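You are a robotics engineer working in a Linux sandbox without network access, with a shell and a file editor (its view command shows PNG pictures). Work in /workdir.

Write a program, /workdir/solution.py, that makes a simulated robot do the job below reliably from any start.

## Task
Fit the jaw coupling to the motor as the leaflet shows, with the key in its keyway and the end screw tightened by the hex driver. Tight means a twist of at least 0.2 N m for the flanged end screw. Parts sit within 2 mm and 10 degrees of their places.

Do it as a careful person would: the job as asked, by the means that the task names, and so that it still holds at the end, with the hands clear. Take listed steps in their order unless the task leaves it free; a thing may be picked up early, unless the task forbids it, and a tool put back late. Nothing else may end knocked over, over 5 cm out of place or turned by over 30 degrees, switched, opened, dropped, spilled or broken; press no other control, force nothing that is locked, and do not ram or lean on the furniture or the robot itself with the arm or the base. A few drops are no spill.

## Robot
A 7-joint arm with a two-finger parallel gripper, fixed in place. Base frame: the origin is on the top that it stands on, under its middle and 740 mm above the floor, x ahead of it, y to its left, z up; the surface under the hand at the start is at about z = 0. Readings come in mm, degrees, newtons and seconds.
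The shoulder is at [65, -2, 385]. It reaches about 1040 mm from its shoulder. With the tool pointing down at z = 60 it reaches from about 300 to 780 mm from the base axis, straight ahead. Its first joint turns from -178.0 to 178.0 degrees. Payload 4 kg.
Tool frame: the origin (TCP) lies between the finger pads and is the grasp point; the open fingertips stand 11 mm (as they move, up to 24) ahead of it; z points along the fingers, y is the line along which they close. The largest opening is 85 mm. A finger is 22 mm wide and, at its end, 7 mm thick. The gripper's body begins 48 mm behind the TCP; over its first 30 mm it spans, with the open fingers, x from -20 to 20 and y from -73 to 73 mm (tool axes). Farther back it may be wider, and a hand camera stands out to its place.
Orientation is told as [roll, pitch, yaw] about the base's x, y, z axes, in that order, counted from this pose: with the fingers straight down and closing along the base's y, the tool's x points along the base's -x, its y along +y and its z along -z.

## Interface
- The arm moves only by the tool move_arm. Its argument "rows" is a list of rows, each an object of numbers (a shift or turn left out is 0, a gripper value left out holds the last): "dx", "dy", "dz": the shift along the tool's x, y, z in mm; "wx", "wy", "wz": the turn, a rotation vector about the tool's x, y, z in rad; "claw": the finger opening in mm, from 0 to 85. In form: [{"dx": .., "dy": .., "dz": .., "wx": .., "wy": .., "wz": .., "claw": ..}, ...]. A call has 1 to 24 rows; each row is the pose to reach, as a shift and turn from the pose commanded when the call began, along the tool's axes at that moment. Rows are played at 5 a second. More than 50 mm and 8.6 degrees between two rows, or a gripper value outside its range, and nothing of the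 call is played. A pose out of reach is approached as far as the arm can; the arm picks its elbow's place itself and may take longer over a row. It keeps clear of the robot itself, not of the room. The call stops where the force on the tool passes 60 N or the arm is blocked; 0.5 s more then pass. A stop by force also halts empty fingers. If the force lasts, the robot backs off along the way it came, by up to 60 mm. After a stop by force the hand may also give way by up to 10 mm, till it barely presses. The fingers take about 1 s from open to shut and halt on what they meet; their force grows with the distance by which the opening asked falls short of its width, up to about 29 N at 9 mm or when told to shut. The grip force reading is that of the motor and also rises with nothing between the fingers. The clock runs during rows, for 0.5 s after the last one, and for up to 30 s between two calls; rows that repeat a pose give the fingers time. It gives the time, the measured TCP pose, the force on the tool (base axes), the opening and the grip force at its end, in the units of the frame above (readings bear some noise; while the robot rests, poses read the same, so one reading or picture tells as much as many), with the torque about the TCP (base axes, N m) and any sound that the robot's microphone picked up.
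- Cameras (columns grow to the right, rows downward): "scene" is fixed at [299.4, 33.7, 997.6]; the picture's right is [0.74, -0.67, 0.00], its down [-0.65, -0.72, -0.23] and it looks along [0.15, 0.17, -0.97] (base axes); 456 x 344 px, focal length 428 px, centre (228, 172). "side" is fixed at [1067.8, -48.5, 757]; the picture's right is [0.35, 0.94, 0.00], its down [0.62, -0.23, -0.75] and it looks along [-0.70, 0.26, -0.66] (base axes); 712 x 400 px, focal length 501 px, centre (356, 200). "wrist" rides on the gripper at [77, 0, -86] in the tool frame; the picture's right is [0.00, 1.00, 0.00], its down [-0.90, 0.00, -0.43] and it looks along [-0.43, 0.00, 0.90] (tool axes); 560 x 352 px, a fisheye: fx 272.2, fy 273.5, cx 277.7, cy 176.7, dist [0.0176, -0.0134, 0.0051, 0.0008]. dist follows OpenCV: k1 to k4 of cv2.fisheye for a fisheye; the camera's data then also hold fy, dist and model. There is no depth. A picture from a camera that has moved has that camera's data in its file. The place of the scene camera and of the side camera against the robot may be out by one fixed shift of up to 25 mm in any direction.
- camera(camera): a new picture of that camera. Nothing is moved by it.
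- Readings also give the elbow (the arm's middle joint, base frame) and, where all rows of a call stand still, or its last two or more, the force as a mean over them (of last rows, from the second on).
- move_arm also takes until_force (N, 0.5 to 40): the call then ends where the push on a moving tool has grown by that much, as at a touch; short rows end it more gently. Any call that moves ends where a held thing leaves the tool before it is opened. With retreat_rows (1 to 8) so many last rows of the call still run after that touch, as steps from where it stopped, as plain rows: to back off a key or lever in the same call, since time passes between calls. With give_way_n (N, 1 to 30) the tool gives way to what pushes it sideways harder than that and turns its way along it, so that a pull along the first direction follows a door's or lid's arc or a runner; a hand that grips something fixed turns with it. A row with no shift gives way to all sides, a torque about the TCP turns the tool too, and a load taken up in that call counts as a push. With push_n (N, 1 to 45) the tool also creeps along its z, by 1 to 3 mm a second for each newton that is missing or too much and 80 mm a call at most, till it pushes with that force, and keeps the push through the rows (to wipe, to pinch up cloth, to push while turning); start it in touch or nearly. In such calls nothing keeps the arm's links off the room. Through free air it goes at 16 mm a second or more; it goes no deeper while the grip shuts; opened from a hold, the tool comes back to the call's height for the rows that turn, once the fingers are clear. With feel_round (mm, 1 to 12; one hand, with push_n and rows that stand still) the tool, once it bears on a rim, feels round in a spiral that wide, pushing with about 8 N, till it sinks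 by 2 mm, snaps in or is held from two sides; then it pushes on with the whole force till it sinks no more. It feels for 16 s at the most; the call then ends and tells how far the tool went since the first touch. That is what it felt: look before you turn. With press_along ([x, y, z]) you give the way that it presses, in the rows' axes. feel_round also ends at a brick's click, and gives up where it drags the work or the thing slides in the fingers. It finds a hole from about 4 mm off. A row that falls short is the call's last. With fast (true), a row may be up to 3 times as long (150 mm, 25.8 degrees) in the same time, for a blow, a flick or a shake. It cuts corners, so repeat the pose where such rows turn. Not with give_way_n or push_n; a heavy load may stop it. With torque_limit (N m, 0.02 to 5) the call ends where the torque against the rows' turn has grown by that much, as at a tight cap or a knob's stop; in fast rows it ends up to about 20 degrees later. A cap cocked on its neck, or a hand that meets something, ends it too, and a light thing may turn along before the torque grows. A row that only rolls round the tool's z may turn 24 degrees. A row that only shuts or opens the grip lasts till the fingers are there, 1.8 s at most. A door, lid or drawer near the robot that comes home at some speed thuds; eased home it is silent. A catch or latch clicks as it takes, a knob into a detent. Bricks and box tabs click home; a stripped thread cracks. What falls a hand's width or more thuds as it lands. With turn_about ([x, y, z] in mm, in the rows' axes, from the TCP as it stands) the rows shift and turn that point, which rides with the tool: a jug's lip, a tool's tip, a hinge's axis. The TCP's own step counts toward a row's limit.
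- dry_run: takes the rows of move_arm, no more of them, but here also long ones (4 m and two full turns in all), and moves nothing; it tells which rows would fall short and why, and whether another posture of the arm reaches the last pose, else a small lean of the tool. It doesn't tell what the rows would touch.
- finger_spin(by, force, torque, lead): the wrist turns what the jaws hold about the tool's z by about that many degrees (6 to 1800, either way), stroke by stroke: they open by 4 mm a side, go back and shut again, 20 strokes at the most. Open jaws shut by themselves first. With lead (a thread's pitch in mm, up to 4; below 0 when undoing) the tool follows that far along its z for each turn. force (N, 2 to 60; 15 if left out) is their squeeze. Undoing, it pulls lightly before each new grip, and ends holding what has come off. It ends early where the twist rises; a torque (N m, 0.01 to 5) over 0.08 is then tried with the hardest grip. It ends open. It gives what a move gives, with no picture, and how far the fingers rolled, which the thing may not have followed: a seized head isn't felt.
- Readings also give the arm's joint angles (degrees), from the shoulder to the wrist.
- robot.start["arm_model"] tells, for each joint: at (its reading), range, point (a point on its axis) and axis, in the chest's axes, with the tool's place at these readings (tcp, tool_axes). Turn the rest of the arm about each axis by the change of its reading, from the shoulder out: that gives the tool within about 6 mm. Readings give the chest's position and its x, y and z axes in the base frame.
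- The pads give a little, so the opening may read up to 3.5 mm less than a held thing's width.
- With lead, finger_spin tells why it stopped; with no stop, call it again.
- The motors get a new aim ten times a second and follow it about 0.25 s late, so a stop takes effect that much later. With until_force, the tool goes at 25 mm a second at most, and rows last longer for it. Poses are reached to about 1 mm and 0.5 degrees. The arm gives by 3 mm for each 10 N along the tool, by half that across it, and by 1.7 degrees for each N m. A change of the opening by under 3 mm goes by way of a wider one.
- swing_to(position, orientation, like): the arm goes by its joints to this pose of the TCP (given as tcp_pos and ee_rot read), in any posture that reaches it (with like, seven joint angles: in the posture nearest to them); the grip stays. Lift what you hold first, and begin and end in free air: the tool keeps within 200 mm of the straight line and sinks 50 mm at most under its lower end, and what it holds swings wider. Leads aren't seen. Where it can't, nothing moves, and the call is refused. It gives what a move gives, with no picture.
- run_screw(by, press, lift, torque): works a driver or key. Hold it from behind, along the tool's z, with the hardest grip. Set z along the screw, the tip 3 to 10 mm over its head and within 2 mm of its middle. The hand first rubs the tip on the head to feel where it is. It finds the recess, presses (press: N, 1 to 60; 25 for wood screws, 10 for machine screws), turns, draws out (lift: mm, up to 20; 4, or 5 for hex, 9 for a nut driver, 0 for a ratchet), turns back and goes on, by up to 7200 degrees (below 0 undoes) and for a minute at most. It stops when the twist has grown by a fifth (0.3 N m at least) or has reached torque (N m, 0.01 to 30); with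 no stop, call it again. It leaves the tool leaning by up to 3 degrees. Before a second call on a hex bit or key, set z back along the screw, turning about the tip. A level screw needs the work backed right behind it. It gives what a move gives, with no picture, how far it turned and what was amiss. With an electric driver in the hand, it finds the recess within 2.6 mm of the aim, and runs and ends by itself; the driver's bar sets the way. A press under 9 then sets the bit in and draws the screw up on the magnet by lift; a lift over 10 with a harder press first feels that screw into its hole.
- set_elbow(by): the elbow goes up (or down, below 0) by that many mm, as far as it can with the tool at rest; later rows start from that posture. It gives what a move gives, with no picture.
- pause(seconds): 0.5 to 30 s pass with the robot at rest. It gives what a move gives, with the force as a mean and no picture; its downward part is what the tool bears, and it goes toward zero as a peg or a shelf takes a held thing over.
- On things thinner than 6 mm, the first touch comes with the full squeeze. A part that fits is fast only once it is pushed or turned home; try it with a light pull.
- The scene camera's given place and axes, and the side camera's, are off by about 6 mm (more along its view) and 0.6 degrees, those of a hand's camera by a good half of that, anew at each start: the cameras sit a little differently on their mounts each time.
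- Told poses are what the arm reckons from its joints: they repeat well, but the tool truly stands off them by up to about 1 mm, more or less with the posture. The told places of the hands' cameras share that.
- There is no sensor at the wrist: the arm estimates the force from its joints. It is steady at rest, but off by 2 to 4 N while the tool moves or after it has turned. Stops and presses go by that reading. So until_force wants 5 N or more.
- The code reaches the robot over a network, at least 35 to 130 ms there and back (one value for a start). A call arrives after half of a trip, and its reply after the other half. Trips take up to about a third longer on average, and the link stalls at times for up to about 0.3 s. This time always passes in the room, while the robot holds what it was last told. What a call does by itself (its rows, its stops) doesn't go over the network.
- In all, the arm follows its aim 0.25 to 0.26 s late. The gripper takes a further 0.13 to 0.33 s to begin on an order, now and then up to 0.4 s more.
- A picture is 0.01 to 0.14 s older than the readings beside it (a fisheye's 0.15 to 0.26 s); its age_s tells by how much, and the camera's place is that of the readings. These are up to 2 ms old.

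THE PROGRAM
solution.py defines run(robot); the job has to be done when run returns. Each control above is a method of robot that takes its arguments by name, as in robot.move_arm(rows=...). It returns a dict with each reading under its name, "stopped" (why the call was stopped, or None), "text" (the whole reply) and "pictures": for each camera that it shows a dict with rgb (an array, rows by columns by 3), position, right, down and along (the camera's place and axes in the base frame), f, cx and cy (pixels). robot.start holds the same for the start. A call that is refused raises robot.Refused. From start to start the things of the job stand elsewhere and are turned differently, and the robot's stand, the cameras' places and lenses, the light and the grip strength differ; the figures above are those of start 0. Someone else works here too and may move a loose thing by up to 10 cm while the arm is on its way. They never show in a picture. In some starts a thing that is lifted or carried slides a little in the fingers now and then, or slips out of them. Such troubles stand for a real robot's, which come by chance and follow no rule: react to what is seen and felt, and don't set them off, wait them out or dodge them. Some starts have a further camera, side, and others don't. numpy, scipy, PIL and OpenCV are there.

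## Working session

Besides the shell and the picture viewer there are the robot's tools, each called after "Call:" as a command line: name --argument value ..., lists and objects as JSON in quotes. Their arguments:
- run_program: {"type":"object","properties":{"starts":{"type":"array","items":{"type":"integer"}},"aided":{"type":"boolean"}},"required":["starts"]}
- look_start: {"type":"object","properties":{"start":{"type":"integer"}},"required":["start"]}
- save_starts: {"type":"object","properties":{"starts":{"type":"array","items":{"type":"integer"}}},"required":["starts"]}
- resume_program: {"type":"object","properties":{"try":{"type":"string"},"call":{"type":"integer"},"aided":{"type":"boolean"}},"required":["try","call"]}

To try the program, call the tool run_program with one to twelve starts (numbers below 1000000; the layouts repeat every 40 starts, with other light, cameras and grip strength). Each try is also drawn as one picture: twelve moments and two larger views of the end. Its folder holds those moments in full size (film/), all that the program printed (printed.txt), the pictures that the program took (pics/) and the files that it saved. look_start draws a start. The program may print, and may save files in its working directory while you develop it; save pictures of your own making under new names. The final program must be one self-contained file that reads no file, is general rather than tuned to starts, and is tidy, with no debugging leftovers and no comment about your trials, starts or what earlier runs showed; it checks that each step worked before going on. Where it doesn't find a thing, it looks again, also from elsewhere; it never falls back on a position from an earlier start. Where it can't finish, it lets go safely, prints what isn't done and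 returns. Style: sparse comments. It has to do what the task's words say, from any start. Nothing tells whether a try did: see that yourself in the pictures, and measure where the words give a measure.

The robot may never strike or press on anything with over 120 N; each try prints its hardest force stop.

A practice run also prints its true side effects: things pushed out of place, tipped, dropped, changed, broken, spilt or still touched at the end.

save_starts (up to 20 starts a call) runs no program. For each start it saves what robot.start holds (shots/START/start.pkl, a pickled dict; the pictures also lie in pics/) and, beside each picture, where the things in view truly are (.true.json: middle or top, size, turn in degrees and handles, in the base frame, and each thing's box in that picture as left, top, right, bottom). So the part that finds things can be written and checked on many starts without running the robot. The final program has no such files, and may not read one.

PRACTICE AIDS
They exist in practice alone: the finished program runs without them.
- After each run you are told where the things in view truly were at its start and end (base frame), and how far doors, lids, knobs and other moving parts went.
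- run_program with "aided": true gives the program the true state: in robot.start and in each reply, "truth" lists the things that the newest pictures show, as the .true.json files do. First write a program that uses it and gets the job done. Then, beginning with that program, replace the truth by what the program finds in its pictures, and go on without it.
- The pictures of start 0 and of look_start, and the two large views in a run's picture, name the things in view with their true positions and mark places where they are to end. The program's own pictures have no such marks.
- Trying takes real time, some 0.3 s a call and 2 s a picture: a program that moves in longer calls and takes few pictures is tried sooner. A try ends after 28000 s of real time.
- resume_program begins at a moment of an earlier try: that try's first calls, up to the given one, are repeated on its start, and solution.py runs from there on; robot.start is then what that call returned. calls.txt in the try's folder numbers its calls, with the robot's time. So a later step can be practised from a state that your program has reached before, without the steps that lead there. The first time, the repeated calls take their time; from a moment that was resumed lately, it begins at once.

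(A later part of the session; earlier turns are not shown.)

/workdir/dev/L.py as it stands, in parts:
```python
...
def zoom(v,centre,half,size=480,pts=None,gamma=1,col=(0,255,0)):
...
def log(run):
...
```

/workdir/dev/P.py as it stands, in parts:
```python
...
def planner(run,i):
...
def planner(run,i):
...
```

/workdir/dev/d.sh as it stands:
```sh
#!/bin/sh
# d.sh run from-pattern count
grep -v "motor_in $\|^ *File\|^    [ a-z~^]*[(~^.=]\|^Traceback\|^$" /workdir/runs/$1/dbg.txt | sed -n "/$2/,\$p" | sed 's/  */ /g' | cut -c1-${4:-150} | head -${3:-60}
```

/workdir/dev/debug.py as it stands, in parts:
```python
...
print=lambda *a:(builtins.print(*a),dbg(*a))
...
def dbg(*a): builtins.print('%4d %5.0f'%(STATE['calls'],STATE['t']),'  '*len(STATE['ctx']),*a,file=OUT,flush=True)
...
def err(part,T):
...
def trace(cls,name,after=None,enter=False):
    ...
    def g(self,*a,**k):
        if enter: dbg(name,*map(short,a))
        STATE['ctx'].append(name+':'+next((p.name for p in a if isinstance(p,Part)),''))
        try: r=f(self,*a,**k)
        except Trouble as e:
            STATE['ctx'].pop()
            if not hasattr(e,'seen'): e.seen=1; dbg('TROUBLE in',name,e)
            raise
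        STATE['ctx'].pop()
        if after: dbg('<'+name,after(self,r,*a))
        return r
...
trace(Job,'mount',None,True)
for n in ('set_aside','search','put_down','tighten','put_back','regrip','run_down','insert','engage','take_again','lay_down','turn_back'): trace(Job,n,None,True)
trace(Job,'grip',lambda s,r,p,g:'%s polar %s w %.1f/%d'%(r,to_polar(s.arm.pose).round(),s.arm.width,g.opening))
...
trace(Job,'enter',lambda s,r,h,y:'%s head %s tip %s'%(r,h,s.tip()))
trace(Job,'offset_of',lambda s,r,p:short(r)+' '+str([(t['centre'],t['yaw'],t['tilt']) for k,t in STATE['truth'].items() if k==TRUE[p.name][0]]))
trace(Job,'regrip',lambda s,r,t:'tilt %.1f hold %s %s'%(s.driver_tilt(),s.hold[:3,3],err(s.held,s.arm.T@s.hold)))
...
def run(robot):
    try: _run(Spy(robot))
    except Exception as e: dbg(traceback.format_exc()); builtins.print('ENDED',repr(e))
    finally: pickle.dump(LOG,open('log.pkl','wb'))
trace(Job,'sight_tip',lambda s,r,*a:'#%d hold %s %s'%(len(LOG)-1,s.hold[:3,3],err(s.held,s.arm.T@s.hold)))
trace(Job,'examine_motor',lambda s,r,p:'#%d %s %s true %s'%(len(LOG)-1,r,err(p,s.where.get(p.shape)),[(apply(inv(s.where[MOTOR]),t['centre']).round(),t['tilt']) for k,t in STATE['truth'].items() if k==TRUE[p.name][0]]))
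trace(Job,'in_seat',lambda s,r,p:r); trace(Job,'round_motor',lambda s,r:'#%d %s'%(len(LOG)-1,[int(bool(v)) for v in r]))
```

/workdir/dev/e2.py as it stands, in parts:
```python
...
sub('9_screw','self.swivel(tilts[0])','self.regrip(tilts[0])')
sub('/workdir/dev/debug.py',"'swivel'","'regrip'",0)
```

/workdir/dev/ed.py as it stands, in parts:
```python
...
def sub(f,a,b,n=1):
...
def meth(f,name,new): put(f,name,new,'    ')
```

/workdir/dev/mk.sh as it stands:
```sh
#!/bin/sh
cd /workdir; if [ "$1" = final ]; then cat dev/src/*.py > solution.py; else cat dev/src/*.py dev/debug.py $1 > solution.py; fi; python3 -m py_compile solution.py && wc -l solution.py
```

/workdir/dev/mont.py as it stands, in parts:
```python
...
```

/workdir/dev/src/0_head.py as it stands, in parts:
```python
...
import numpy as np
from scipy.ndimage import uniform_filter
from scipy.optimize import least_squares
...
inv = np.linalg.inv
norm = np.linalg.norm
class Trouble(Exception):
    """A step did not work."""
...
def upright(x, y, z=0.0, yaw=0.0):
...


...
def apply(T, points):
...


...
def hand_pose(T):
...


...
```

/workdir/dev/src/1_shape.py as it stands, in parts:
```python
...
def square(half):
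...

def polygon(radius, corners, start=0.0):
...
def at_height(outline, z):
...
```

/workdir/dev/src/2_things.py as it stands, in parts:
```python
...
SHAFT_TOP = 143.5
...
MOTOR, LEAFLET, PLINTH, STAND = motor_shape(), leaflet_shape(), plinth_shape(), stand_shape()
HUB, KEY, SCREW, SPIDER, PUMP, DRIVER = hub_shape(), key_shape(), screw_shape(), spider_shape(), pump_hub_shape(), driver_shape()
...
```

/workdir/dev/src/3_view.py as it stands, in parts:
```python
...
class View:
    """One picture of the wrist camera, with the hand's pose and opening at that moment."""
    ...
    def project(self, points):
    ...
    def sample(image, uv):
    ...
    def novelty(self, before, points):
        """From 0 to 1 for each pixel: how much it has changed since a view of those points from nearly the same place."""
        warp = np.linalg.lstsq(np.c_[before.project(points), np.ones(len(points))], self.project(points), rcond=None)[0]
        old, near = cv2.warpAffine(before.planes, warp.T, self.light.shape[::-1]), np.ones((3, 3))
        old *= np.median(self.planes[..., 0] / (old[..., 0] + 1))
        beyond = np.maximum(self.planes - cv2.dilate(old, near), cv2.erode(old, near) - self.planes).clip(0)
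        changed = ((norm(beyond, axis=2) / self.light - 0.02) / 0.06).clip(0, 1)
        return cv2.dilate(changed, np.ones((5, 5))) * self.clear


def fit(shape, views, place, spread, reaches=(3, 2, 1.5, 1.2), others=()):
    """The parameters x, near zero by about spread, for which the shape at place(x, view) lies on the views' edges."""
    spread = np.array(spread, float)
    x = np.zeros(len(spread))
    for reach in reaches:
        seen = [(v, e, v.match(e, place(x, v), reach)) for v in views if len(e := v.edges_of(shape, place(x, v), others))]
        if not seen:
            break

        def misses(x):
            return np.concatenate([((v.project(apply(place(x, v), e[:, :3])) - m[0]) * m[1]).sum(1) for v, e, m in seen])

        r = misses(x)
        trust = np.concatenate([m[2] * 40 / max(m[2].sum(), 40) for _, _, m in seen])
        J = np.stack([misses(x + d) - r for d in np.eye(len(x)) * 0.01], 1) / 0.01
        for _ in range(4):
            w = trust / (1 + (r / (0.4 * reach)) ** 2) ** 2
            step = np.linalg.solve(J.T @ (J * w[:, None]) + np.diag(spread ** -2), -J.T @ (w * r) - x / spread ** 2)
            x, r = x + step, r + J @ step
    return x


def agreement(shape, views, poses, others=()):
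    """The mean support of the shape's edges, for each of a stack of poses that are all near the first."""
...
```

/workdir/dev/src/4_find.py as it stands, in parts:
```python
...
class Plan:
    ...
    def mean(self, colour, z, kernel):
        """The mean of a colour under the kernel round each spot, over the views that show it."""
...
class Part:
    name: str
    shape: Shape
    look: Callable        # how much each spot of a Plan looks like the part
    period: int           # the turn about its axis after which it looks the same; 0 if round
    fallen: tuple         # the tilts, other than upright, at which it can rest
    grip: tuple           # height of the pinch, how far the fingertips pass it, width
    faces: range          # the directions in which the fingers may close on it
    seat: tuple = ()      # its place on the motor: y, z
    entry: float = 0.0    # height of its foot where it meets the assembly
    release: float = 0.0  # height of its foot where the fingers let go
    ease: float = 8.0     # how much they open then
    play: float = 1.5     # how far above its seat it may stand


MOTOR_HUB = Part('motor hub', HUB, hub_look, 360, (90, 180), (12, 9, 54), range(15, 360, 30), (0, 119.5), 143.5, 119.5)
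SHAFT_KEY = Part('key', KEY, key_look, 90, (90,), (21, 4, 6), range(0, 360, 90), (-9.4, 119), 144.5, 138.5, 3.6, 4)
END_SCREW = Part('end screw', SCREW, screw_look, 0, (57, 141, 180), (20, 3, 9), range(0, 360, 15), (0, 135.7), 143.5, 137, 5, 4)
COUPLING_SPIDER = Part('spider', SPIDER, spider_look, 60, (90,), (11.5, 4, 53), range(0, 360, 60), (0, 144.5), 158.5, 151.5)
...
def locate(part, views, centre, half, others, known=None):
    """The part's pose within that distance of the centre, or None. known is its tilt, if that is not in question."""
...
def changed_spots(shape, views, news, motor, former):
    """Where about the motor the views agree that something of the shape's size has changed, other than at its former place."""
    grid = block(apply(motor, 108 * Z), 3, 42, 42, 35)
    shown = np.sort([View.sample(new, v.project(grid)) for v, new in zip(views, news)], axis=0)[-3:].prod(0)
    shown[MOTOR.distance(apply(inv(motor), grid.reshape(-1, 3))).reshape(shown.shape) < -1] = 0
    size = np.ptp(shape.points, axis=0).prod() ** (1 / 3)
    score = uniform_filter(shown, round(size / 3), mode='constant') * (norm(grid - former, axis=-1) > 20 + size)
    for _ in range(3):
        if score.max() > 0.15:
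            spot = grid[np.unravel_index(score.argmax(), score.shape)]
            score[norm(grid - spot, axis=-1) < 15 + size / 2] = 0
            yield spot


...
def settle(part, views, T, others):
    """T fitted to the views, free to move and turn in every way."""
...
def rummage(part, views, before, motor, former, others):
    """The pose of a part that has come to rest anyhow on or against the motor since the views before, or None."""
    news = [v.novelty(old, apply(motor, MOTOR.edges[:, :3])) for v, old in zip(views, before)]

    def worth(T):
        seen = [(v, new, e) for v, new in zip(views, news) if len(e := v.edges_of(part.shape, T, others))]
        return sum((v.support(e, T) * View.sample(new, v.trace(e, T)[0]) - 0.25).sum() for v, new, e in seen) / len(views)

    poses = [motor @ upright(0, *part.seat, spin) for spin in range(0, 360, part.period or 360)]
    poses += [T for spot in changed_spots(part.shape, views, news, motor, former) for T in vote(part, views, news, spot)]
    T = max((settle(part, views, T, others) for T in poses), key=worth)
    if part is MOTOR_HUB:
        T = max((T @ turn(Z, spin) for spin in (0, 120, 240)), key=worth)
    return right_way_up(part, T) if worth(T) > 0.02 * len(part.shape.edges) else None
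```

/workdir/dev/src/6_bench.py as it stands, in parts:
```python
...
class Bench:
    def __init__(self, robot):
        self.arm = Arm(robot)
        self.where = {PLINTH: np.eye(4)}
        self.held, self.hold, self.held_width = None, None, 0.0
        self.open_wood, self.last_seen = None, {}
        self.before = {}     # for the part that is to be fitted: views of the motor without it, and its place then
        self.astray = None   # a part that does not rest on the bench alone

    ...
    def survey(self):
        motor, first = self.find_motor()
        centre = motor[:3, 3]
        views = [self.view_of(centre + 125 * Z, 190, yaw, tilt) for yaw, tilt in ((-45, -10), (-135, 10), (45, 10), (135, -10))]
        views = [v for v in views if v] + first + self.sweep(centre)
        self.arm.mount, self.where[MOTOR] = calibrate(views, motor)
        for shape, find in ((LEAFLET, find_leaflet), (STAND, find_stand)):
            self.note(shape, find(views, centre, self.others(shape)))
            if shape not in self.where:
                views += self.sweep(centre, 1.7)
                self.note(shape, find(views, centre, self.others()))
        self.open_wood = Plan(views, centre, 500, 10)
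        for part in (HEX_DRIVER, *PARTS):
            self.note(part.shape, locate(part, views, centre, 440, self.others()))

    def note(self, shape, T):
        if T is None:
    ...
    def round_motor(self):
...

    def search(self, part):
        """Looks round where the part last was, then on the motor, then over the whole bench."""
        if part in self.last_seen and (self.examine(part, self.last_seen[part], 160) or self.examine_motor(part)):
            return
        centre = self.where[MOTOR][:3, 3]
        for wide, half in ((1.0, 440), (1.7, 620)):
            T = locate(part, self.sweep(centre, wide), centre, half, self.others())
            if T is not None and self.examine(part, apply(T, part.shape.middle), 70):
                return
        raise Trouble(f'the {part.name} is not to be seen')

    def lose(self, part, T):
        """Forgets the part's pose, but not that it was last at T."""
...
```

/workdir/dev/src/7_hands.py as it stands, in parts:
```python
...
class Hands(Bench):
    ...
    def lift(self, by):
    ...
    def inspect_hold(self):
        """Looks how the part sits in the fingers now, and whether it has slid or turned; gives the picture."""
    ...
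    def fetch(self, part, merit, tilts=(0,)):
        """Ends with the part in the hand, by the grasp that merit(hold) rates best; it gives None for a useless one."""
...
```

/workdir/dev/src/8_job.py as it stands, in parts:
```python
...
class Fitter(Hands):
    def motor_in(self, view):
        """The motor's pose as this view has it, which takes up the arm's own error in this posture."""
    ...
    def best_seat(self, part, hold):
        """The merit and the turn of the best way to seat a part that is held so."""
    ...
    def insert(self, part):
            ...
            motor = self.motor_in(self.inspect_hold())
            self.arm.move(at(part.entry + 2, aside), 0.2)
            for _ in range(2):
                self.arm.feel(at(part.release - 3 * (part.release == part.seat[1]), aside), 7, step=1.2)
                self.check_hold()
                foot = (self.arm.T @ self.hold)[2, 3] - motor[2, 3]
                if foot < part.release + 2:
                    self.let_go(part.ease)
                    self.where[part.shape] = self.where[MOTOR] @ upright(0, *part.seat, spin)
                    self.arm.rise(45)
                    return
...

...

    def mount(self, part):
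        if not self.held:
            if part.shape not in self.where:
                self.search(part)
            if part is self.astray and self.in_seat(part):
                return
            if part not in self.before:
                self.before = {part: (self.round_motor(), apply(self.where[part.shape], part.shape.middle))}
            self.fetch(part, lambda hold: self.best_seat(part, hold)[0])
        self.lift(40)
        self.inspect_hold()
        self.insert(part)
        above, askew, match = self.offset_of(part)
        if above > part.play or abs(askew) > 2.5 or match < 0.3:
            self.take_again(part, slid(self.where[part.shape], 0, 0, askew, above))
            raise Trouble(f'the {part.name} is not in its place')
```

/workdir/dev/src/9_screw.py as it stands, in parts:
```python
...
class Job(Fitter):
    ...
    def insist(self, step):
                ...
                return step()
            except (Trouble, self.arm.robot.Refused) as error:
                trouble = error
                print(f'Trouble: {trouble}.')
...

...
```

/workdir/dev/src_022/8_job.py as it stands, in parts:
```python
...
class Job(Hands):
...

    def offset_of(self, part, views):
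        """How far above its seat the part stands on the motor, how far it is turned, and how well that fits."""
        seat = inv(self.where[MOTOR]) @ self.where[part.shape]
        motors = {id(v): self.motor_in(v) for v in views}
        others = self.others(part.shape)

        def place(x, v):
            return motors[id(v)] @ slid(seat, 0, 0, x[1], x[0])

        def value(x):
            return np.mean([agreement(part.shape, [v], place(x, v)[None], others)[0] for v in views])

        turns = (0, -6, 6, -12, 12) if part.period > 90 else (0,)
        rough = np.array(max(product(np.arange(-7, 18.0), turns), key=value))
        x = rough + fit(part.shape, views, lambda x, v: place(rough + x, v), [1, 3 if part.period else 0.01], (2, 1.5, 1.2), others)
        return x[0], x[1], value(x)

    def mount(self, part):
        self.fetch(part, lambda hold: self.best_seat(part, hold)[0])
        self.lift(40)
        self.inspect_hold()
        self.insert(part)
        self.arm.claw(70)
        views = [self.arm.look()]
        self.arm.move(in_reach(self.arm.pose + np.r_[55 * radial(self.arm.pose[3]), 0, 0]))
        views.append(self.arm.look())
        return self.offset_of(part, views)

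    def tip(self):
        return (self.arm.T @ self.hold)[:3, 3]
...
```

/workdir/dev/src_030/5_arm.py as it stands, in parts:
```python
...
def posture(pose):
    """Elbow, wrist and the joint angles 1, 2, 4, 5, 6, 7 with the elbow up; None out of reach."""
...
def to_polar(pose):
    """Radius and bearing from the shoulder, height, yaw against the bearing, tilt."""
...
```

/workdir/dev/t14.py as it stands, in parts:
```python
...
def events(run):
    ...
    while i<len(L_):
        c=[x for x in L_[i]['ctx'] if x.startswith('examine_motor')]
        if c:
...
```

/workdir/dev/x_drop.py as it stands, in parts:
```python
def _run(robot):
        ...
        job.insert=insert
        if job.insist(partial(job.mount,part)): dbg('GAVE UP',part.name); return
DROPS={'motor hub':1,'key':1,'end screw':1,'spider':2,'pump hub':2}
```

View /tmp/a.png

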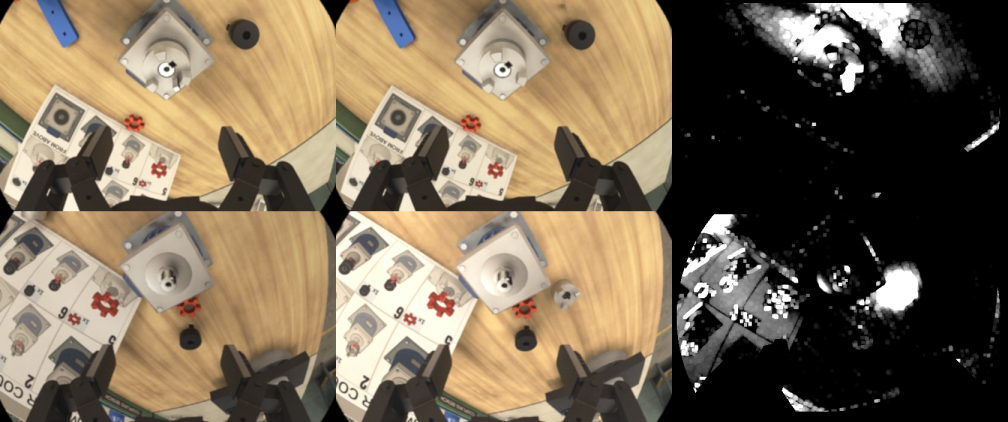

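```bash
cd /workdir/dev; python3 - <<'E'
from ed import *
sub('3_view',"""        old *= np.median(self.planes[..., 0] / (old[..., 0] + 1))
""","""        gain = median_filter((self.planes[::8, ::8, 0] + 1) / (old[::8, ::8, 0] + 1), 15)
        old *= cv2.resize(gain, old.shape[1::-1])[..., None]
""")
sub('3_view',"((norm(beyond, axis=2) / self.light - 0.02) / 0.06)","((norm(beyond, axis=2) / self.light - 0.03) / 0.06)")
sub('0_head',"import uniform_filter","import median_filter, uniform_filter")
sub('4_find',"[0]) - 0.25).sum() for v, new, e in seen) / len(views)","[0]) - 0.33).sum() for v, new, e in seen) / len(views)")
sub('4_find',"worth(T) > 0.02 * len","worth(T) > 0.04 * len")
sub('4_find',"    for _ in range(3):\n        if score.max() > 0.15:","    for _ in range(4):\n        if score.max() > 0.15:")
E
timeout 550 python3 -u t14.py 031 5 | awk '{print $1,$2,$3,$(NF-5),$(NF-4),$(NF-2),$NF}' | paste - - -
```

```text
14 #28 motor err 1 0.66 0.86	14 #153 end err 1 0.70 1.06	14 #158 end err 1 0.73 1.11
14 #163 end err 1 0.71 1.12	14 #168 end err 1 0.70 1.11	15 #32 motor nov [0.07 0.04 None
15 #219 key err 2 0.69 0.66	15 #227 key err 2 0.71 0.64	15 #235 key err 1 0.72 0.66
15 #242 key err 1 0.69 0.75	16 #28 motor nov [0.03 0.03 None	17 #36 motor err 0 0.63 0.87
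17 #63 key err 1 0.69 0.62	17 #70 key err 1 0.68 0.62	17 #77 key err 1 0.66 0.62
17 #84 key err 1 0.69 0.62	18 #57 key err 2 0.49 0.65	18 #64 key err 1 0.51 0.67
18 #71 key err 1 0.48 0.66	18 #78 key err 1 0.48 0.64	18 #85 key err 1 0.53 0.66
19 #28 motor nov [0.04 0.03 None	19 #36 motor nov [0.04 0.02 None	
```

```bash
cd /workdir/dev; python3 - <<'E'
from ed import *
meth('8_job','take_again','')
meth('8_job','in_seat','')
meth('8_job','offset_of','''
    def offset_of(self, part, views):
        """How far above its seat the views have the part, how far it is turned, and how well that fits."""
        motors, others = {v: self.motor_in(v) for v in views}, self.others(part.shape)

        def place(x, v):
            return motors[v] @ upright(0, part.seat[0], part.seat[1] + x[0], x[1])

        def value(x):
            return np.mean([agreement(part.shape, [v], place(x, v)[None], others)[0] for v in views])

        turns = (0, -6, 6, -12, 12) if part is MOTOR_HUB else (0,)
        rough = np.array(max(product(np.arange(-2, 20.0), turns), key=value))
        x = rough + fit(part.shape, views, lambda x, v: place(rough + x, v), [1, 3 if part is MOTOR_HUB else 0.01], (2, 1.5, 1.2), others)
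        return x[0], x[1], value(x)

    def is_home(self, part):
        """Looks from all sides whether the part sits in its place, and notes it there if so."""
        views, seat = self.round_motor(), self.where[MOTOR] @ upright(0, *part.seat)
        above, askew, match = self.offset_of(part, [v for v in views if v])
        if above > part.play or abs(askew) > 2.5 or match < 0.4:
            return False
        # The empty keyway has much the same outline as the key.
        if part is SHAFT_KEY and (T := self.newly_on_motor(part, views)) is not None and norm(apply(T, KEY.middle) - apply(seat, KEY.middle)) > 8:
            return False
        self.where[part.shape], self.astray = seat, None
        self.before = views, dict(self.where)
        return True
''')
meth('8_job','mount','''
    def mount(self, part):
        if not self.held:
            if part.shape not in self.where:
                self.search(part)
            if part is self.astray and self.is_home(part):
                return
            self.fetch(part, lambda hold: self.best_seat(part, hold)[0])
        self.lift(40)
        self.inspect_hold()
        self.insert(part)
        if not self.is_home(part):
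            self.lose(part, self.where[part.shape])
            raise Trouble(f'the {part.name} is not in its place')
''')
sub('8_job',"                    self.where[part.shape] = self.where[MOTOR] @ upright(0, *part.seat, spin)\n","")
meth('6_bench','examine_motor','''
    def newly_on_motor(self, part, views):
        """The pose of the part on or against the motor, found by what has changed since the last step; or None."""
        pairs = [pair for pair in zip(views, self.before[0]) if all(pair)]
        former = apply(self.before[1].get(part.shape, np.eye(4)), part.shape.middle)
        return rummage(part, *zip(*pairs), self.where[MOTOR], former, self.others(part.shape)) if len(pairs) > 1 else None

    def examine_motor(self, part):
        self.note(part.shape, self.newly_on_motor(part, self.round_motor()))
        self.astray = part if part.shape in self.where else None
        return part.shape in self.where
''')
sub('6_bench',"        self.before = {}     # for the part that is to be fitted: views of the motor without it, and its place then\n        self.astray = None   #","        self.before = [], {}  # views of the motor after the last step, and what was where then\n        self.astray = None    #")
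sub('6_bench',"""            self.note(part.shape, locate(part, views, centre, 440, self.others()))
""","""            self.note(part.shape, locate(part, views, centre, 440, self.others()))
        self.before = self.round_motor(), dict(self.where)
""")
sub('4_find',"    poses = [motor @ upright(0, *part.seat, spin) for spin in range(0, 360, part.period or 360)]\n","    poses = [motor @ upright(0, *part.seat)] if part.seat else []\n")
sub('4_find',"    T = max((settle(part, views, T, others) for T in poses), key=worth)\n","    if not poses:\n        return None\n    T = max((settle(part, views, T, others) for T in poses), key=worth)\n")
s=open('debug.py').read()
s=s.replace("trace(Job,'offset_of',lambda s,r,p:","trace(Job,'offset_of',lambda s,r,p,v:").replace("trace(Job,'in_seat',lambda s,r,p:r)","trace(Job,'is_home',lambda s,r,p:r); trace(Job,'odd_grasp',lambda s,r,p,T:r and (r.width,r.opening,r.merit)); trace(Job,'newly_on_motor',lambda s,r,p,v:err(p,r))")
open('debug.py','w').write(s)
E
cat > /tmp/a.py <<'E'
import sys; sys.path.insert(0,'/workdir/dev')
from t14 import *
for s in (14,15,16,17,18):
    run=f'031_start{s}'; L_=log(run)
    def rnd(p): return [k for k,e in enumerate(L_) if e['ctx']==['mount:'+p.name,'round_motor:']]
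    for part,nxt in ((MOTOR_HUB,MOTOR_HUB),(MOTOR_HUB,SHAFT_KEY),(SHAFT_KEY,SHAFT_KEY),(SHAFT_KEY,END_SCREW),(END_SCREW,END_SCREW)):
        idx=rnd(nxt)
        if not idx: continue
        j,v=planner(run,idx[0]); vs=[V(run,k) for k in idx]; r=np.array(j.offset_of(part,vs)); extra=''
        if nxt is END_SCREW and part is SHAFT_KEY:
            old=[V(run,k) for k in rnd(SHAFT_KEY)]; old=[min(old,key=lambda o:norm(o.eye-v.eye)) for v in vs]; j.before=old,old[0].where
            T=j.newly_on_motor(part,vs); extra=None if T is None else apply(inv(j.where[MOTOR]),apply(T,KEY.middle))
        print(s,part.name,'absent' if part is nxt else 'PRESENT',len(vs),r,extra,end=' | ')
    print()
E
timeout 500 python3 -u /tmp/a.py
```

```text
14 motor hub absent 4 [2.05 5.57 0.17]  | 14 motor hub PRESENT 4 [0.94 0.23 0.68]  | 14 key absent 4 [ 2.25 -0.    0.91]  | 14 key PRESENT 3 [2.6  0.   0.62] [12.74 45.84 94.91] | 14 end screw absent 3 [-2.33  0.    0.35]  | 
15 motor hub absent 4 [11.16  5.59  0.18]  | 15 motor hub PRESENT 4 [ 1.11 -1.1   0.61]  | 15 key absent 4 [ 0.99 -0.    0.  ]  | 
16 motor hub absent 4 [ 2.53 -4.67  0.18]  | 16 motor hub PRESENT 4 [ 1.06 -0.37  0.65]  | 16 key absent 4 [1.5  0.   0.91]  | 16 key PRESENT 4 [ 2.76 -0.    0.65] [  4.39 -11.06 134.28] | 16 end screw absent 4 [-2.21  0.    0.33]  | 
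17 motor hub absent 4 [ 12.27 -11.42   0.18]  | 17 motor hub PRESENT 4 [ 0.99 -0.3   0.62]  | 17 key absent 4 [1.79 0.   0.92]  | 
18 motor hub absent 4 [ 5.24 -5.8   0.16]  | 18 motor hub PRESENT 4 [ 0.96 -0.18  0.57]  | 18 key absent 4 [1.34 0.   0.48]  | 
```

```bash
cd /workdir/dev; cat > /tmp/a.py <<'E'
import sys; sys.path.insert(0,'/workdir/dev')
from t14 import *
rows=[]
for s in (14,16,15,18):
    run=f'031_start{s}'; L_=log(run)
    def rnd(p): return [k for k,e in enumerate(L_) if e['ctx']==['mount:'+p.name,'round_motor:']]
    idx=rnd(END_SCREW) or [i for p,i in events(run) if p is SHAFT_KEY][0]
    vs=[V(run,k) for k in idx]; old=[V(run,k) for k in rnd(SHAFT_KEY)]; old=[min(old,key=lambda o:norm(o.eye-v.eye)) for v in vs]; M=vs[0].where[MOTOR]
    p=apply(M,[[x,-9.4+y,143.2] for x in(-1.2,1.2) for y in (-1.2,1.2)])
    print(s,[(View.sample(v.novelty(o,apply(M,MOTOR.edges[:,:3])),v.project(p)).mean().round(2).item(),(View.sample(v.planes,v.project(p))[:,0].mean()/View.sample(o.planes,o.project(p))[:,0].mean()).round(2).item()) for v,o in zip(vs,old)])
    rows.append(np.hstack([zoom(u,p.mean(0),22,125) for v,o in zip((vs*2)[:4],(old*2)[:4]) for u in (o,v)]))
cv2.imwrite('/tmp/a.png',np.vstack(rows[:2]))
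E
timeout 500 python3 -u /tmp/a.py
```

```text
14 [(1.0, 4.0), (1.0, 3.5), (1.0, 4.010000228881836)]
16 [(1.0, 3.5199999809265137), (1.0, 2.190000057220459), (1.0, 3.4600000381469727), (1.0, 4.739999771118164)]
15 [(0.03999999910593033, 1.0399999618530273), (0.27000001072883606, 0.9300000071525574), (0.0, 0.949999988079071), (0.0, 1.059999942779541)]
18 [(0.0, 1.159999966621399), (0.5600000023841858, 0.9100000262260437), (0.0, 1.0499999523162842), (0.0, 1.059999942779541)]
```

View /tmp/a.png

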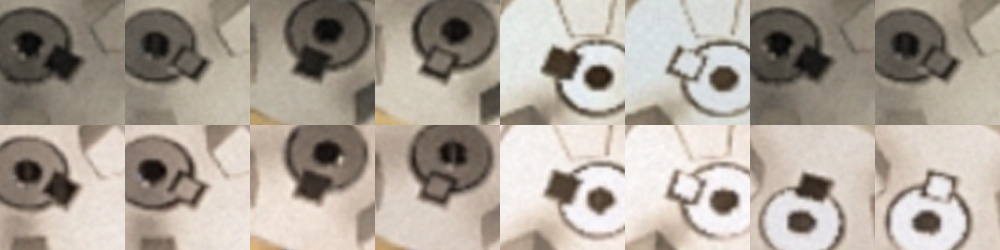

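```bash
cd /workdir/dev; python3 - <<'E'
from ed import *
meth('8_job','is_home','''
    def keyway_filled(self, view):
        """Empty, the keyway is dark; the end of the key, level with the shaft's, is as bright as that."""
        motor = self.motor_in(view)
        spots = at_height(square(1.2) + [0, SHAFT_KEY.seat[0]], SHAFT_TOP), at_height(polygon(6.3, 4, 45) * [1, 0.8], SHAFT_TOP)
        key, shaft = (np.median(View.sample(view.planes, view.project(apply(motor, points)))[:, 0]) for points in spots)
        return 0.72 < key / shaft < 1.4

    def is_home(self, part):
        """Looks from all sides whether the part sits in its place, and notes it there if so."""
        around = self.round_motor()
        views = [v for v in around if v]
        above, askew, match = self.offset_of(part, views)
        if above > part.play or abs(askew) > 2.5 or match < 0.42:
            return False
        if part is SHAFT_KEY and np.mean([self.keyway_filled(v) for v in views]) < 0.6:
            return False
        self.where[part.shape], self.astray = self.where[MOTOR] @ upright(0, *part.seat), None
        self.before = around, dict(self.where)
        return True
''')
s=open('src/6_bench.py').read(); a=s.index("    def newly_on_motor"); b=s.index("    def search")
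s=s[:a]+'''    def examine_motor(self, part):
        """Looks whether the part has fallen on the motor or against it, by what has changed there since the last step."""
        pairs = [pair for pair in zip(self.round_motor(), self.before[0]) if all(pair)]
        former = apply(self.before[1].get(part.shape, np.eye(4)), part.shape.middle)
        if len(pairs) > 1 and (T := rummage(part, *zip(*pairs), self.where[MOTOR], former, self.others())) is not None:
            self.where[part.shape], self.astray = T, part
        return part.shape in self.where

'''+s[b:]; open('src/6_bench.py','w').write(s)
sub('4_find',"play: float = 1.5     # how far above its seat it may stand","play: float = 2.6     # how far above its seat it may seem to stand")
sub('4_find',"138.5, 3.6, 4)","138.5, 3.6, 5)"); sub('4_find',"137, 5, 4)","137, 5, 5)")
E
cat > /tmp/a.py <<'E'
import sys; sys.path.insert(0,'/workdir/dev')
from t14 import *
for s in (14,16,15,17,18):
    run=f'031_start{s}'; L_=log(run)
    idx=[k for k,e in enumerate(L_) if e['ctx']==['mount:end screw','round_motor:']] or [i for p,i in events(run) if p is SHAFT_KEY][0]
    j,v=planner(run,idx[0]); vs=[V(run,k) for k in idx]
    print(s,[int(j.keyway_filled(v)) for v in vs],np.array(j.offset_of(SHAFT_KEY,vs)))
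E
timeout 500 python3 -u /tmp/a.py; sed -i "s/DROPS=.*/DROPS={'motor hub':1,'key':1,'end screw':1,'spider':1,'pump hub':1}/" x_drop.py; ./mk.sh /workdir/dev/x_drop.py
```

```text
14 [1, 1, 1] [2.6  0.   0.62]
16 [1, 1, 1, 1] [ 2.76 -0.    0.65]
15 [0, 0, 0, 0] [ 1.07 -0.    0.  ]
17 [1, 0, 0, 0] [0.99 0.   0.  ]
18 [0, 0, 0, 0] [0.97 0.   0.  ]
1945 solution.py
```

```bash
cd /workdir/dev; python3 - <<'E'
from ed import *
sub('8_job','''        if above > part.play or abs(askew) > 2.5 or match < 0.42:
            return False
        if part is SHAFT_KEY and np.mean([self.keyway_filled(v) for v in views]) < 0.6:
            return False
''','''        there = np.mean([self.keyway_filled(v) for v in views]) > 0.6 if part is SHAFT_KEY else match > 0.42
        if not there or above > part.play or abs(askew) > 2.5:
            return False
''')
sub('9_screw',"            except (Trouble, self.arm.robot.Refused) as error:\n","            except Exception as error:\n")
s=open('debug.py').read()
s=s.replace("""        STATE['ctx'].pop()
        if after""","""        except Exception as e:
            STATE['ctx'].pop()
            if not hasattr(e,'seen'): e.seen=1; dbg('CRASH',traceback.format_exc()[-500:])
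            raise
        STATE['ctx'].pop()
        if after""")
open('debug.py','w').write(s)
s=open('x_drop.py').read().replace("dbg('GAVE UP',part.name); return","dbg('GAVE UP',part.name); return\n")
open('x_drop.py','w').write(s)
E
./mk.sh /workdir/dev/x_drop.py
```

```text
1949 solution.py
```

Call:
run_program --starts '[20,21,22,24,25,26]' --aided true

```text
start 20: the program ran to its end; ended at 902 s after 718 calls; force stops 0; side effects: none; picture: runs/032_start20/film.png
truly, at the start (base frame, mm): motor hub middle [86.0, 452.0, 20.0], turned -109.0 degrees; shaft key middle [371.0, 355.0, 12.0], turned 9.0 degrees; coupling spider middle [421.0, 323.0, 8.0], turned 99.0 degrees; pump hub middle [334.0, 730.0, 20.0], turned -6.0 degrees; flanged end screw middle [338.0, 172.0, 11.0], turned 64.0 degrees; lid middle [680.0, -80.0, 153.0], turned -75.0 degrees; hex driver middle [151.0, 111.0, 71.0], turned -108.0 degrees; leaflet middle [601.0, 333.0, 133.0], turned -89.0 degrees; penetrating oil can middle [680.0, -80.0, 81.0], turned -75.0 degrees
truly, at the end (base frame, mm): motor hub middle [260.0, 400.0, 139.0], turned -90.0 degrees; shaft key middle [207.0, 447.0, 11.0], turned -156.0 degrees; coupling spider middle [421.0, 323.0, 8.0], turned 99.0 degrees; pump hub middle [334.0, 730.0, 20.0], turned -6.0 degrees; flanged end screw middle [338.0, 172.0, 11.0], turned 64.0 degrees; hex driver middle [151.0, 111.0, 71.0], turned -108.0 degrees; parts block middle [168.0, 163.0, 17.0], turned -108.0 degrees
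Trouble: dropped.
Trouble: dropped.
Trouble: the key is not to be seen.
Trouble: the key is not to be seen.
Trouble: the key is not to be seen.
Trouble: the key is not to be seen.
Trouble: the key is not to be seen.

start 21: the program ran to its end; ended at 1233 s after 1001 calls; force stops 0; side effects: none; picture: runs/032_start21/film.png
truly, at the start (base frame, mm): motor hub middle [685.0, 332.0, 20.0], turned -123.0 degrees; shaft key middle [413.0, 210.0, 12.0], turned -73.0 degrees; coupling spider middle [756.0, 254.0, 8.0], turned -110.0 degrees; pump hub middle [658.0, 99.0, 20.0], turned -11.0 degrees; flanged end screw middle [371.0, 137.0, 11.0], turned 35.0 degrees; hex driver middle [433.0, 1.0, 71.0], turned -107.0 degrees; parts block middle [450.0, 54.0, 17.0], turned -107.0 degrees
truly, at the end (base frame, mm): motor hub middle [573.0, 205.0, 139.0], turned -134.0 degrees; shaft key middle [566.0, 212.0, 131.0], turned 45.0 degrees; coupling spider middle [756.0, 254.0, 8.0], turned -110.0 degrees; pump hub middle [658.0, 99.0, 20.0], turned -11.0 degrees; flanged end screw middle [582.0, 143.0, 16.0], turned 88.0 degrees
Trouble: dropped.
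Trouble: dropped.
Trouble: dropped.
Trouble: the end screw is not to be seen.
Trouble: the end screw is not to be seen.
Trouble: the end screw is not to be seen.
Trouble: the end screw is not to be seen.
Trouble: the end screw is not to be seen.

start 22: the program ran to its end; ended at 937 s after 733 calls; force stops 0; side effects: none; picture: runs/032_start22/film.png
truly, at the start (base frame, mm): motor hub middle [610.0, -338.0, 20.0], turned 95.0 degrees; coupling spider middle [594.0, -56.0, 8.0], turned 78.0 degrees; pump hub middle [843.0, -180.0, 20.0], turned 78.0 degrees; flanged end screw middle [293.0, -301.0, 11.0], turned -168.0 degrees; hex driver middle [303.0, -234.0, 71.0], turned -156.0 degrees; leaflet middle [537.0, -526.0, 133.0], turned -174.0 degrees; parts block middle [353.0, -212.0, 17.0], turned -156.0 degrees; lid middle [70.0, -630.0, 153.0], turned -165.0 degrees
truly, at the end (base frame, mm): motor hub middle [550.0, -210.0, 139.0], turned -180.0 degrees; coupling spider middle [550.0, -210.0, 152.0], turned 61.0 degrees; pump hub middle [550.0, -210.0, 165.0], turned -179.0 degrees; flanged end screw middle [550.0, -210.0, 147.0], turned -90.0 degrees; hex driver middle [303.0, -234.0, 71.0], turned -156.0 degrees; parts block middle [353.0, -212.0, 17.0], turned -156.0 degrees; leaflet middle [537.0, -526.0, 133.0], turned -174.0 degrees
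Trouble: dropped.
Trouble: dropped.
Trouble: dropped.
Trouble: dropped.
Trouble: dropped.

start 24: the program ran to its end; ended at 1077 s after 748 calls; force stops 0; side effects: none; picture: runs/032_start24/film.png
truly, at the start (base frame, mm): motor hub middle [434.0, 277.0, 20.0], turned 153.0 degrees; shaft key middle [317.0, 166.0, 12.0], turned 1.0 degrees; coupling spider middle [662.0, 231.0, 8.0], turned -55.0 degrees; pump hub middle [615.0, 37.0, 20.0], turned -180.0 degrees; flanged end screw middle [504.0, -101.0, 11.0], turned -3.0 degrees; hex driver middle [277.0, -64.0, 71.0], turned -101.0 degrees
truly, at the end (base frame, mm): motor hub middle [467.0, 99.0, 139.0], turned -135.0 degrees; shaft key middle [463.0, 97.0, 147.0], turned -131.0 degrees; coupling spider middle [662.0, 231.0, 8.0], turned -55.0 degrees; pump hub middle [615.0, 37.0, 20.0], turned -180.0 degrees; flanged end screw middle [504.0, -101.0, 11.0], turned -3.0 degrees; hex driver middle [277.0, -64.0, 71.0], turned -101.0 degrees; parts block middle [288.0, -10.0, 17.0], turned -101.0 degrees; leaflet middle [616.0, -223.0, 133.0], turned -126.0 degrees
Trouble: dropped.
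Trouble: the motor hub slipped out of the fingers.
Trouble: the motor hub slipped out of the fingers.
Trouble: the motor hub slipped out of the fingers.
Trouble: the motor hub slipped out of the fingers.
Trouble: dropped.
Trouble: the key lies where the hand cannot take it.
Trouble: the key lies where the hand cannot take it.
Trouble: the key lies where the hand cannot take it.
Trouble: the key lies where the hand cannot take it.
Trouble: the key lies where the hand cannot take it.

start 25: the program ran to its end; ended at 1501 s after 1155 calls; force stops 0; side effects: none; picture: runs/032_start25/film.png
truly, at the start (base frame, mm): motor hub middle [661.0, 347.0, 20.0], turned 171.0 degrees; shaft key middle [537.0, 93.0, 12.0], turned 94.0 degrees; coupling spider middle [502.0, 18.0, 8.0], turned -132.0 degrees; pump hub middle [730.0, 243.0, 20.0], turned 46.0 degrees; flanged end screw middle [434.0, -33.0, 11.0], turned -156.0 degrees; lid middle [530.0, -431.0, 153.0], turned -120.0 degrees; hex driver middle [355.0, 73.0, 71.0], turned -125.0 degrees; penetrating oil can middle [530.0, -431.0, 81.0], turned -120.0 degrees
truly, at the end (base frame, mm): motor hub middle [398.0, 291.0, 20.0], turned 50.0 degrees; shaft key middle [555.0, 223.0, 120.0], turned -134.0 degrees; coupling spider middle [477.0, 481.0, 8.0], turned -162.0 degrees; pump hub middle [384.0, 47.0, 26.0], turned -126.0 degrees; flanged end screw middle [248.0, 223.0, 11.0], turned -15.0 degrees; hex driver middle [351.0, 75.0, 71.0], turned -126.0 degrees; parts block middle [383.0, 120.0, 17.0], turned -125.0 degrees; leaflet middle [842.0, 22.0, 133.0], turned -143.0 degrees
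Trouble: dropped.
Trouble: dropped.
Trouble: dropped.
Trouble: dropped.
Trouble: dropped.
Trouble: the arm does not get to its goal.
Trouble: the pump hub sits askew in the fingers.
Trouble: the pump hub is not in its place.
Trouble: the arm does not get to its goal.
Trouble: the pump hub is not in its place.

start 26: the program ran to its end; ended at 408 s after 310 calls; force stops 0; side effects: none; picture: runs/032_start26/film.png
truly, at the start (base frame, mm): motor hub middle [620.0, -88.0, 20.0], turned -103.0 degrees; shaft key middle [568.0, -87.0, 12.0], turned 84.0 degrees; coupling spider middle [834.0, -150.0, 8.0], turned -83.0 degrees; pump hub middle [712.0, -266.0, 20.0], turned 26.0 degrees; flanged end screw middle [372.0, -138.0, 11.0], turned -116.0 degrees
truly, at the end (base frame, mm): motor hub middle [550.0, -210.0, 139.0], turned -180.0 degrees; shaft key middle [550.0, -194.0, 147.0], turned 0.0 degrees; coupling spider middle [834.0, -150.0, 8.0], turned -83.0 degrees; pump hub middle [712.0, -266.0, 20.0], turned 26.0 degrees; flanged end screw middle [372.0, -138.0, 11.0], turned -116.0 degrees; hex driver middle [322.0, -259.0, 71.0], turned -153.0 degrees; parts block middle [372.0, -235.0, 17.0], turned -154.0 degrees; leaflet middle [539.0, -566.0, 133.0], turned -172.0 degrees
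Trouble: dropped.
Trouble: dropped.
Trouble: the way is blocked.
Trouble: the arm does not get to its goal.
Trouble: the arm does not get to its goal.
Trouble: the arm does not get to its goal.
Trouble: the arm does not get to its goal.
```

```bash
cd /workdir/dev; cat > e.sh <<'E'
#!/bin/sh
# e.sh run from n [extra-exclude]
./d.sh $1 "$2" 3000 400 | grep -v "motor_in\|twist\|<feel\|Trouble:\|round_motor\|inspect_hold\|search\|follow\|SOUND\|^ *[0-9]* [0-9]* \(mount\|insert\|put_down\|turn_back\|engage\)\|sight_tip\|<touch${4:+\\|$4}" | sed 's/array//g; s/the commanded pose is now the measured one//; s/ *\([][()]\) */\1/g; s/^ //; s/^\([0-9]*\) [0-9]*/\1/' | cut -c1-${5:-125} | head -$3
E
chmod +x e.sh; grep -h "offset_of" ../runs/032_start{22,25}/dbg.txt | sed 's/  */ /g' | cut -c1-90; echo; ./e.sh 032_start25 "DROP pump" 16; echo; ./e.sh 032_start26 "DROP key" 12 zzz 170
```

```text
 165 226 <offset_of (0.83,-0.36,0.63) [([550.0, -210.0, 139.0], -180.0, 0)]
 234 320 <offset_of (1.66,0.00,0.84) [([538.0, -210.0, 156.0], -172.0, 0)]
 320 417 <offset_of (2.68,-0.00,0.65) [([550.0, -200.0, 131.0], -91.0, 0)]
 527 654 <offset_of (-2.89,0.00,0.77) [([550.0, -210.0, 147.0], -90.0, 0)]
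 612 767 <offset_of (-0.46,0.00,0.92) [([550.0, -210.0, 152.0], 61.0, 0)]
 733 936 <offset_of (0.64,0.00,0.86) [([550.0, -210.0, 165.0], -179.0, 0)]
 148 222 <offset_of (0.88,0.12,0.65) [([573.0, 205.0, 139.0], -135.0, 0)]
 219 321 <offset_of (0.86,-0.00,0.00) [([567.0, 204.0, 155.0], -135.0, 0)]
 303 407 <offset_of (2.70,0.00,0.69) [([566.0, 212.0, 131.0], -138.0, 0)]
 374 499 <offset_of (19.25,-0.00,0.29) [([571.0, 210.0, 154.0], -110.0, 18)]
 506 649 <offset_of (0.69,0.00,0.76) [([573.0, 205.0, 147.0], -105.0, 0)]
 577 746 <offset_of (-2.23,0.00,0.25) [([545.0, 178.0, 142.0], -136.0, 61)]
 661 836 <offset_of (0.21,0.00,0.93) [([573.0, 205.0, 152.0], 166.0, 0)]
 766 970 <offset_of (2.41,-0.00,0.28) [([425.0, -136.0, 20.0], -78.0, 180)]
1045 1320 <offset_of (-1.60,0.00,0.30) [([574.0, 205.0, 148.0], -131.0, 5)]
1093 1402 <offset_of (-1.62,0.00,0.31) [([574.0, 205.0, 148.0], -131.0, 5)]
1155 1501 <offset_of (15.81,0.00,0.12) [([384.0, 47.0, 26.0], -126.0, 164)]

717 DROP pump hub 30[1.2 0.94]
719 TROUBLE in mount dropped
732 <examine #140 False -
749 <examine_motor #144 True err[-31.2 369.3 119.5]yaw-53 tilt 175/180 true[(([345., 137., 20.]), 180)]
766 <offset_of(2.41,-0.00,0.28)[([425.0, -136.0, 20.0], -78.0, 180)]
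766 <is_home False
766 set_aside pump hub 
767 <odd_grasp(np.float64(55.25503094932192), np.float64(62.25503094932192), np.float64(8.272647695200668))
783 <grip True polar[550. 22. 154. -11. 0.]w 54.5/62
785 lay_down
797 set_aside pump hub 
816 <grip True polar[494. 39. 23. 13. -45.]w 54.1/70
829 set_aside pump hub 
847 <grip True polar[490. 38. 34. 52. -55.]w 53.1/61
856 TROUBLE in put_down the arm does not get to its goal
859 lay_down

251 DROP key 4[0.43 1.51]
253 TROUBLE in mount dropped
263 DRY would fall short: row 8, 9, 10, 11, 12, 13(row 8: joint 6, 7 at its end(1 is at the shoulder); short by 1.0 mm and 7.0 degrees; 
263 <examine #47 False -
276 DRY would fall short: row 2, 3, 4, 5, 6, 7, 8, 9, 10, 11, 12, 13(row 2: joint 6, 7 at its end(1 is at the shoulder); short by 3.0 mm
276 <examine_motor #50 True err[0.5 -0.3 0.2]yaw38 tilt 89/90 true[(([-0., -16., 147.]), 90)]
290 DRY would fall short: row 2, 3, 4, 5, 6, 7, 8, 9, 10, 11, 12, 13(row 2: joint 6, 7 at its end(1 is at the shoulder); short by 4.0 mm
290 <offset_of(6.66,-0.00,0.39)[([550.0, -194.0, 147.0], 0.0, 90)]
290 <is_home False
290 set_aside key 
291 <odd_grasp(np.float64(24.14875829294447), np.float64(31.14875829294447), np.float64(6.468573667437594))
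294 TROUBLE in grip the way is blocked
```

```bash
cd /workdir/dev; sed -n '/^ *290 /,$p' ../runs/032_start26/dbg.txt | sed 's/  */ /g' | cut -c1-260 | head -9;  grep -m1 DRY ../runs/032_start26/dbg.txt | cut -c1-200; sed -n '270,272p;290,296p' ../runs/032_start26/calls.txt | cut -c1-200; python3 - <<'E'
from L import *
for k,e in enumerate(log('032_start26')):
    if 38<k<56: p=hand_pose(e['T']); print(k,e['ctx'][-1][:8],to_polar(p).round(),posture(p) and posture(p)[2].round())
E
```

```text
 290 381 DRY would fall short: row 2, 3, 4, 5, 6, 7, 8, 9, 10, 11, 12, 13 (row 2: joint 6, 7 at its end (1 is at the shoulder); short by 4.0 mm
 290 381 <round_motor #53 [1, 1, 1, 0]
 290 381 <motor_in 
 290 381 <motor_in 
 290 381 <motor_in 
 290 381 <offset_of (6.66,-0.00,0.39) [([550.0, -194.0, 147.0], 0.0, 90)]
 290 381 <motor_in 
 290 381 <motor_in 
 290 381 <motor_in 
 230   307        DRY would fall short: row 2, 3, 4, 5, 6, 7, 8, 9, 10, 11, 12, 13 (row 2: joint 6, 7 at its end (1 is at the shoulder); short by 3.0 mm
270 352.4 s pause
271 352.5 s camera
272 352.6 s dry_run
290 380.8 s dry_run
291 392.8 s dry_run
292 394.1 s move_arm
293 394.9 s move_arm
294 395.7 s move_arm
295 396.5 s move_arm
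296 397.3 s move_arm
39 round_mo [ 542.  -22.  239. -131.   12.] [ -28.   36.   90.   13.   48. -117.]
40 round_mo [524. -22. 239. -46.  12.] [-27.  44.  74.   8.  72. -38.]
41 round_mo [523. -24. 239.  45.  12.] [-20.  44.  74.  -8.  71.  37.]
42 grip:key [515. -10. 162.   5.   0.] [-10.  44.  91.  -0.  46.   5.]
43 grip:key [516. -10. 102.   1.   0.] [-10.  50.  92.  -0.  39.   1.]
44 grip:key [516. -10.  42.   2.  -0.] [-10.  56.  92.   0.  31.   2.]
45 inspect_ [516. -10.  83.   0.  -0.] [-10.  52.  92.   0.  36.   0.]
46 examine: [532. -24. 218. -78.  12.] [-31.  43.  80.  13.  61. -65.]
47 examine: [541. -23. 218.  -0.  12.] [-23.  50.  66.   0.  77.  -0.]
48 round_mo [ 542.  -22.  240. -131.   12.] [ -28.   36.   90.   13.   48. -117.]
49 round_mo [524. -22. 239. -47.  12.] [-27.  44.  74.   8.  71. -39.]
50 round_mo [522. -24. 239.  46.  12.] [-20.  44.  74.  -8.  71.  38.]
51 round_mo [ 541.  -22.  239. -131.   12.] [ -28.   36.   90.   13.   48. -117.]
52 round_mo [525. -22. 240. -46.  12.] [-27.  44.  73.   8.  72. -38.]
53 round_mo [522. -24. 238.  46.  12.] [-20.  44.  74.  -8.  71.  38.]
```

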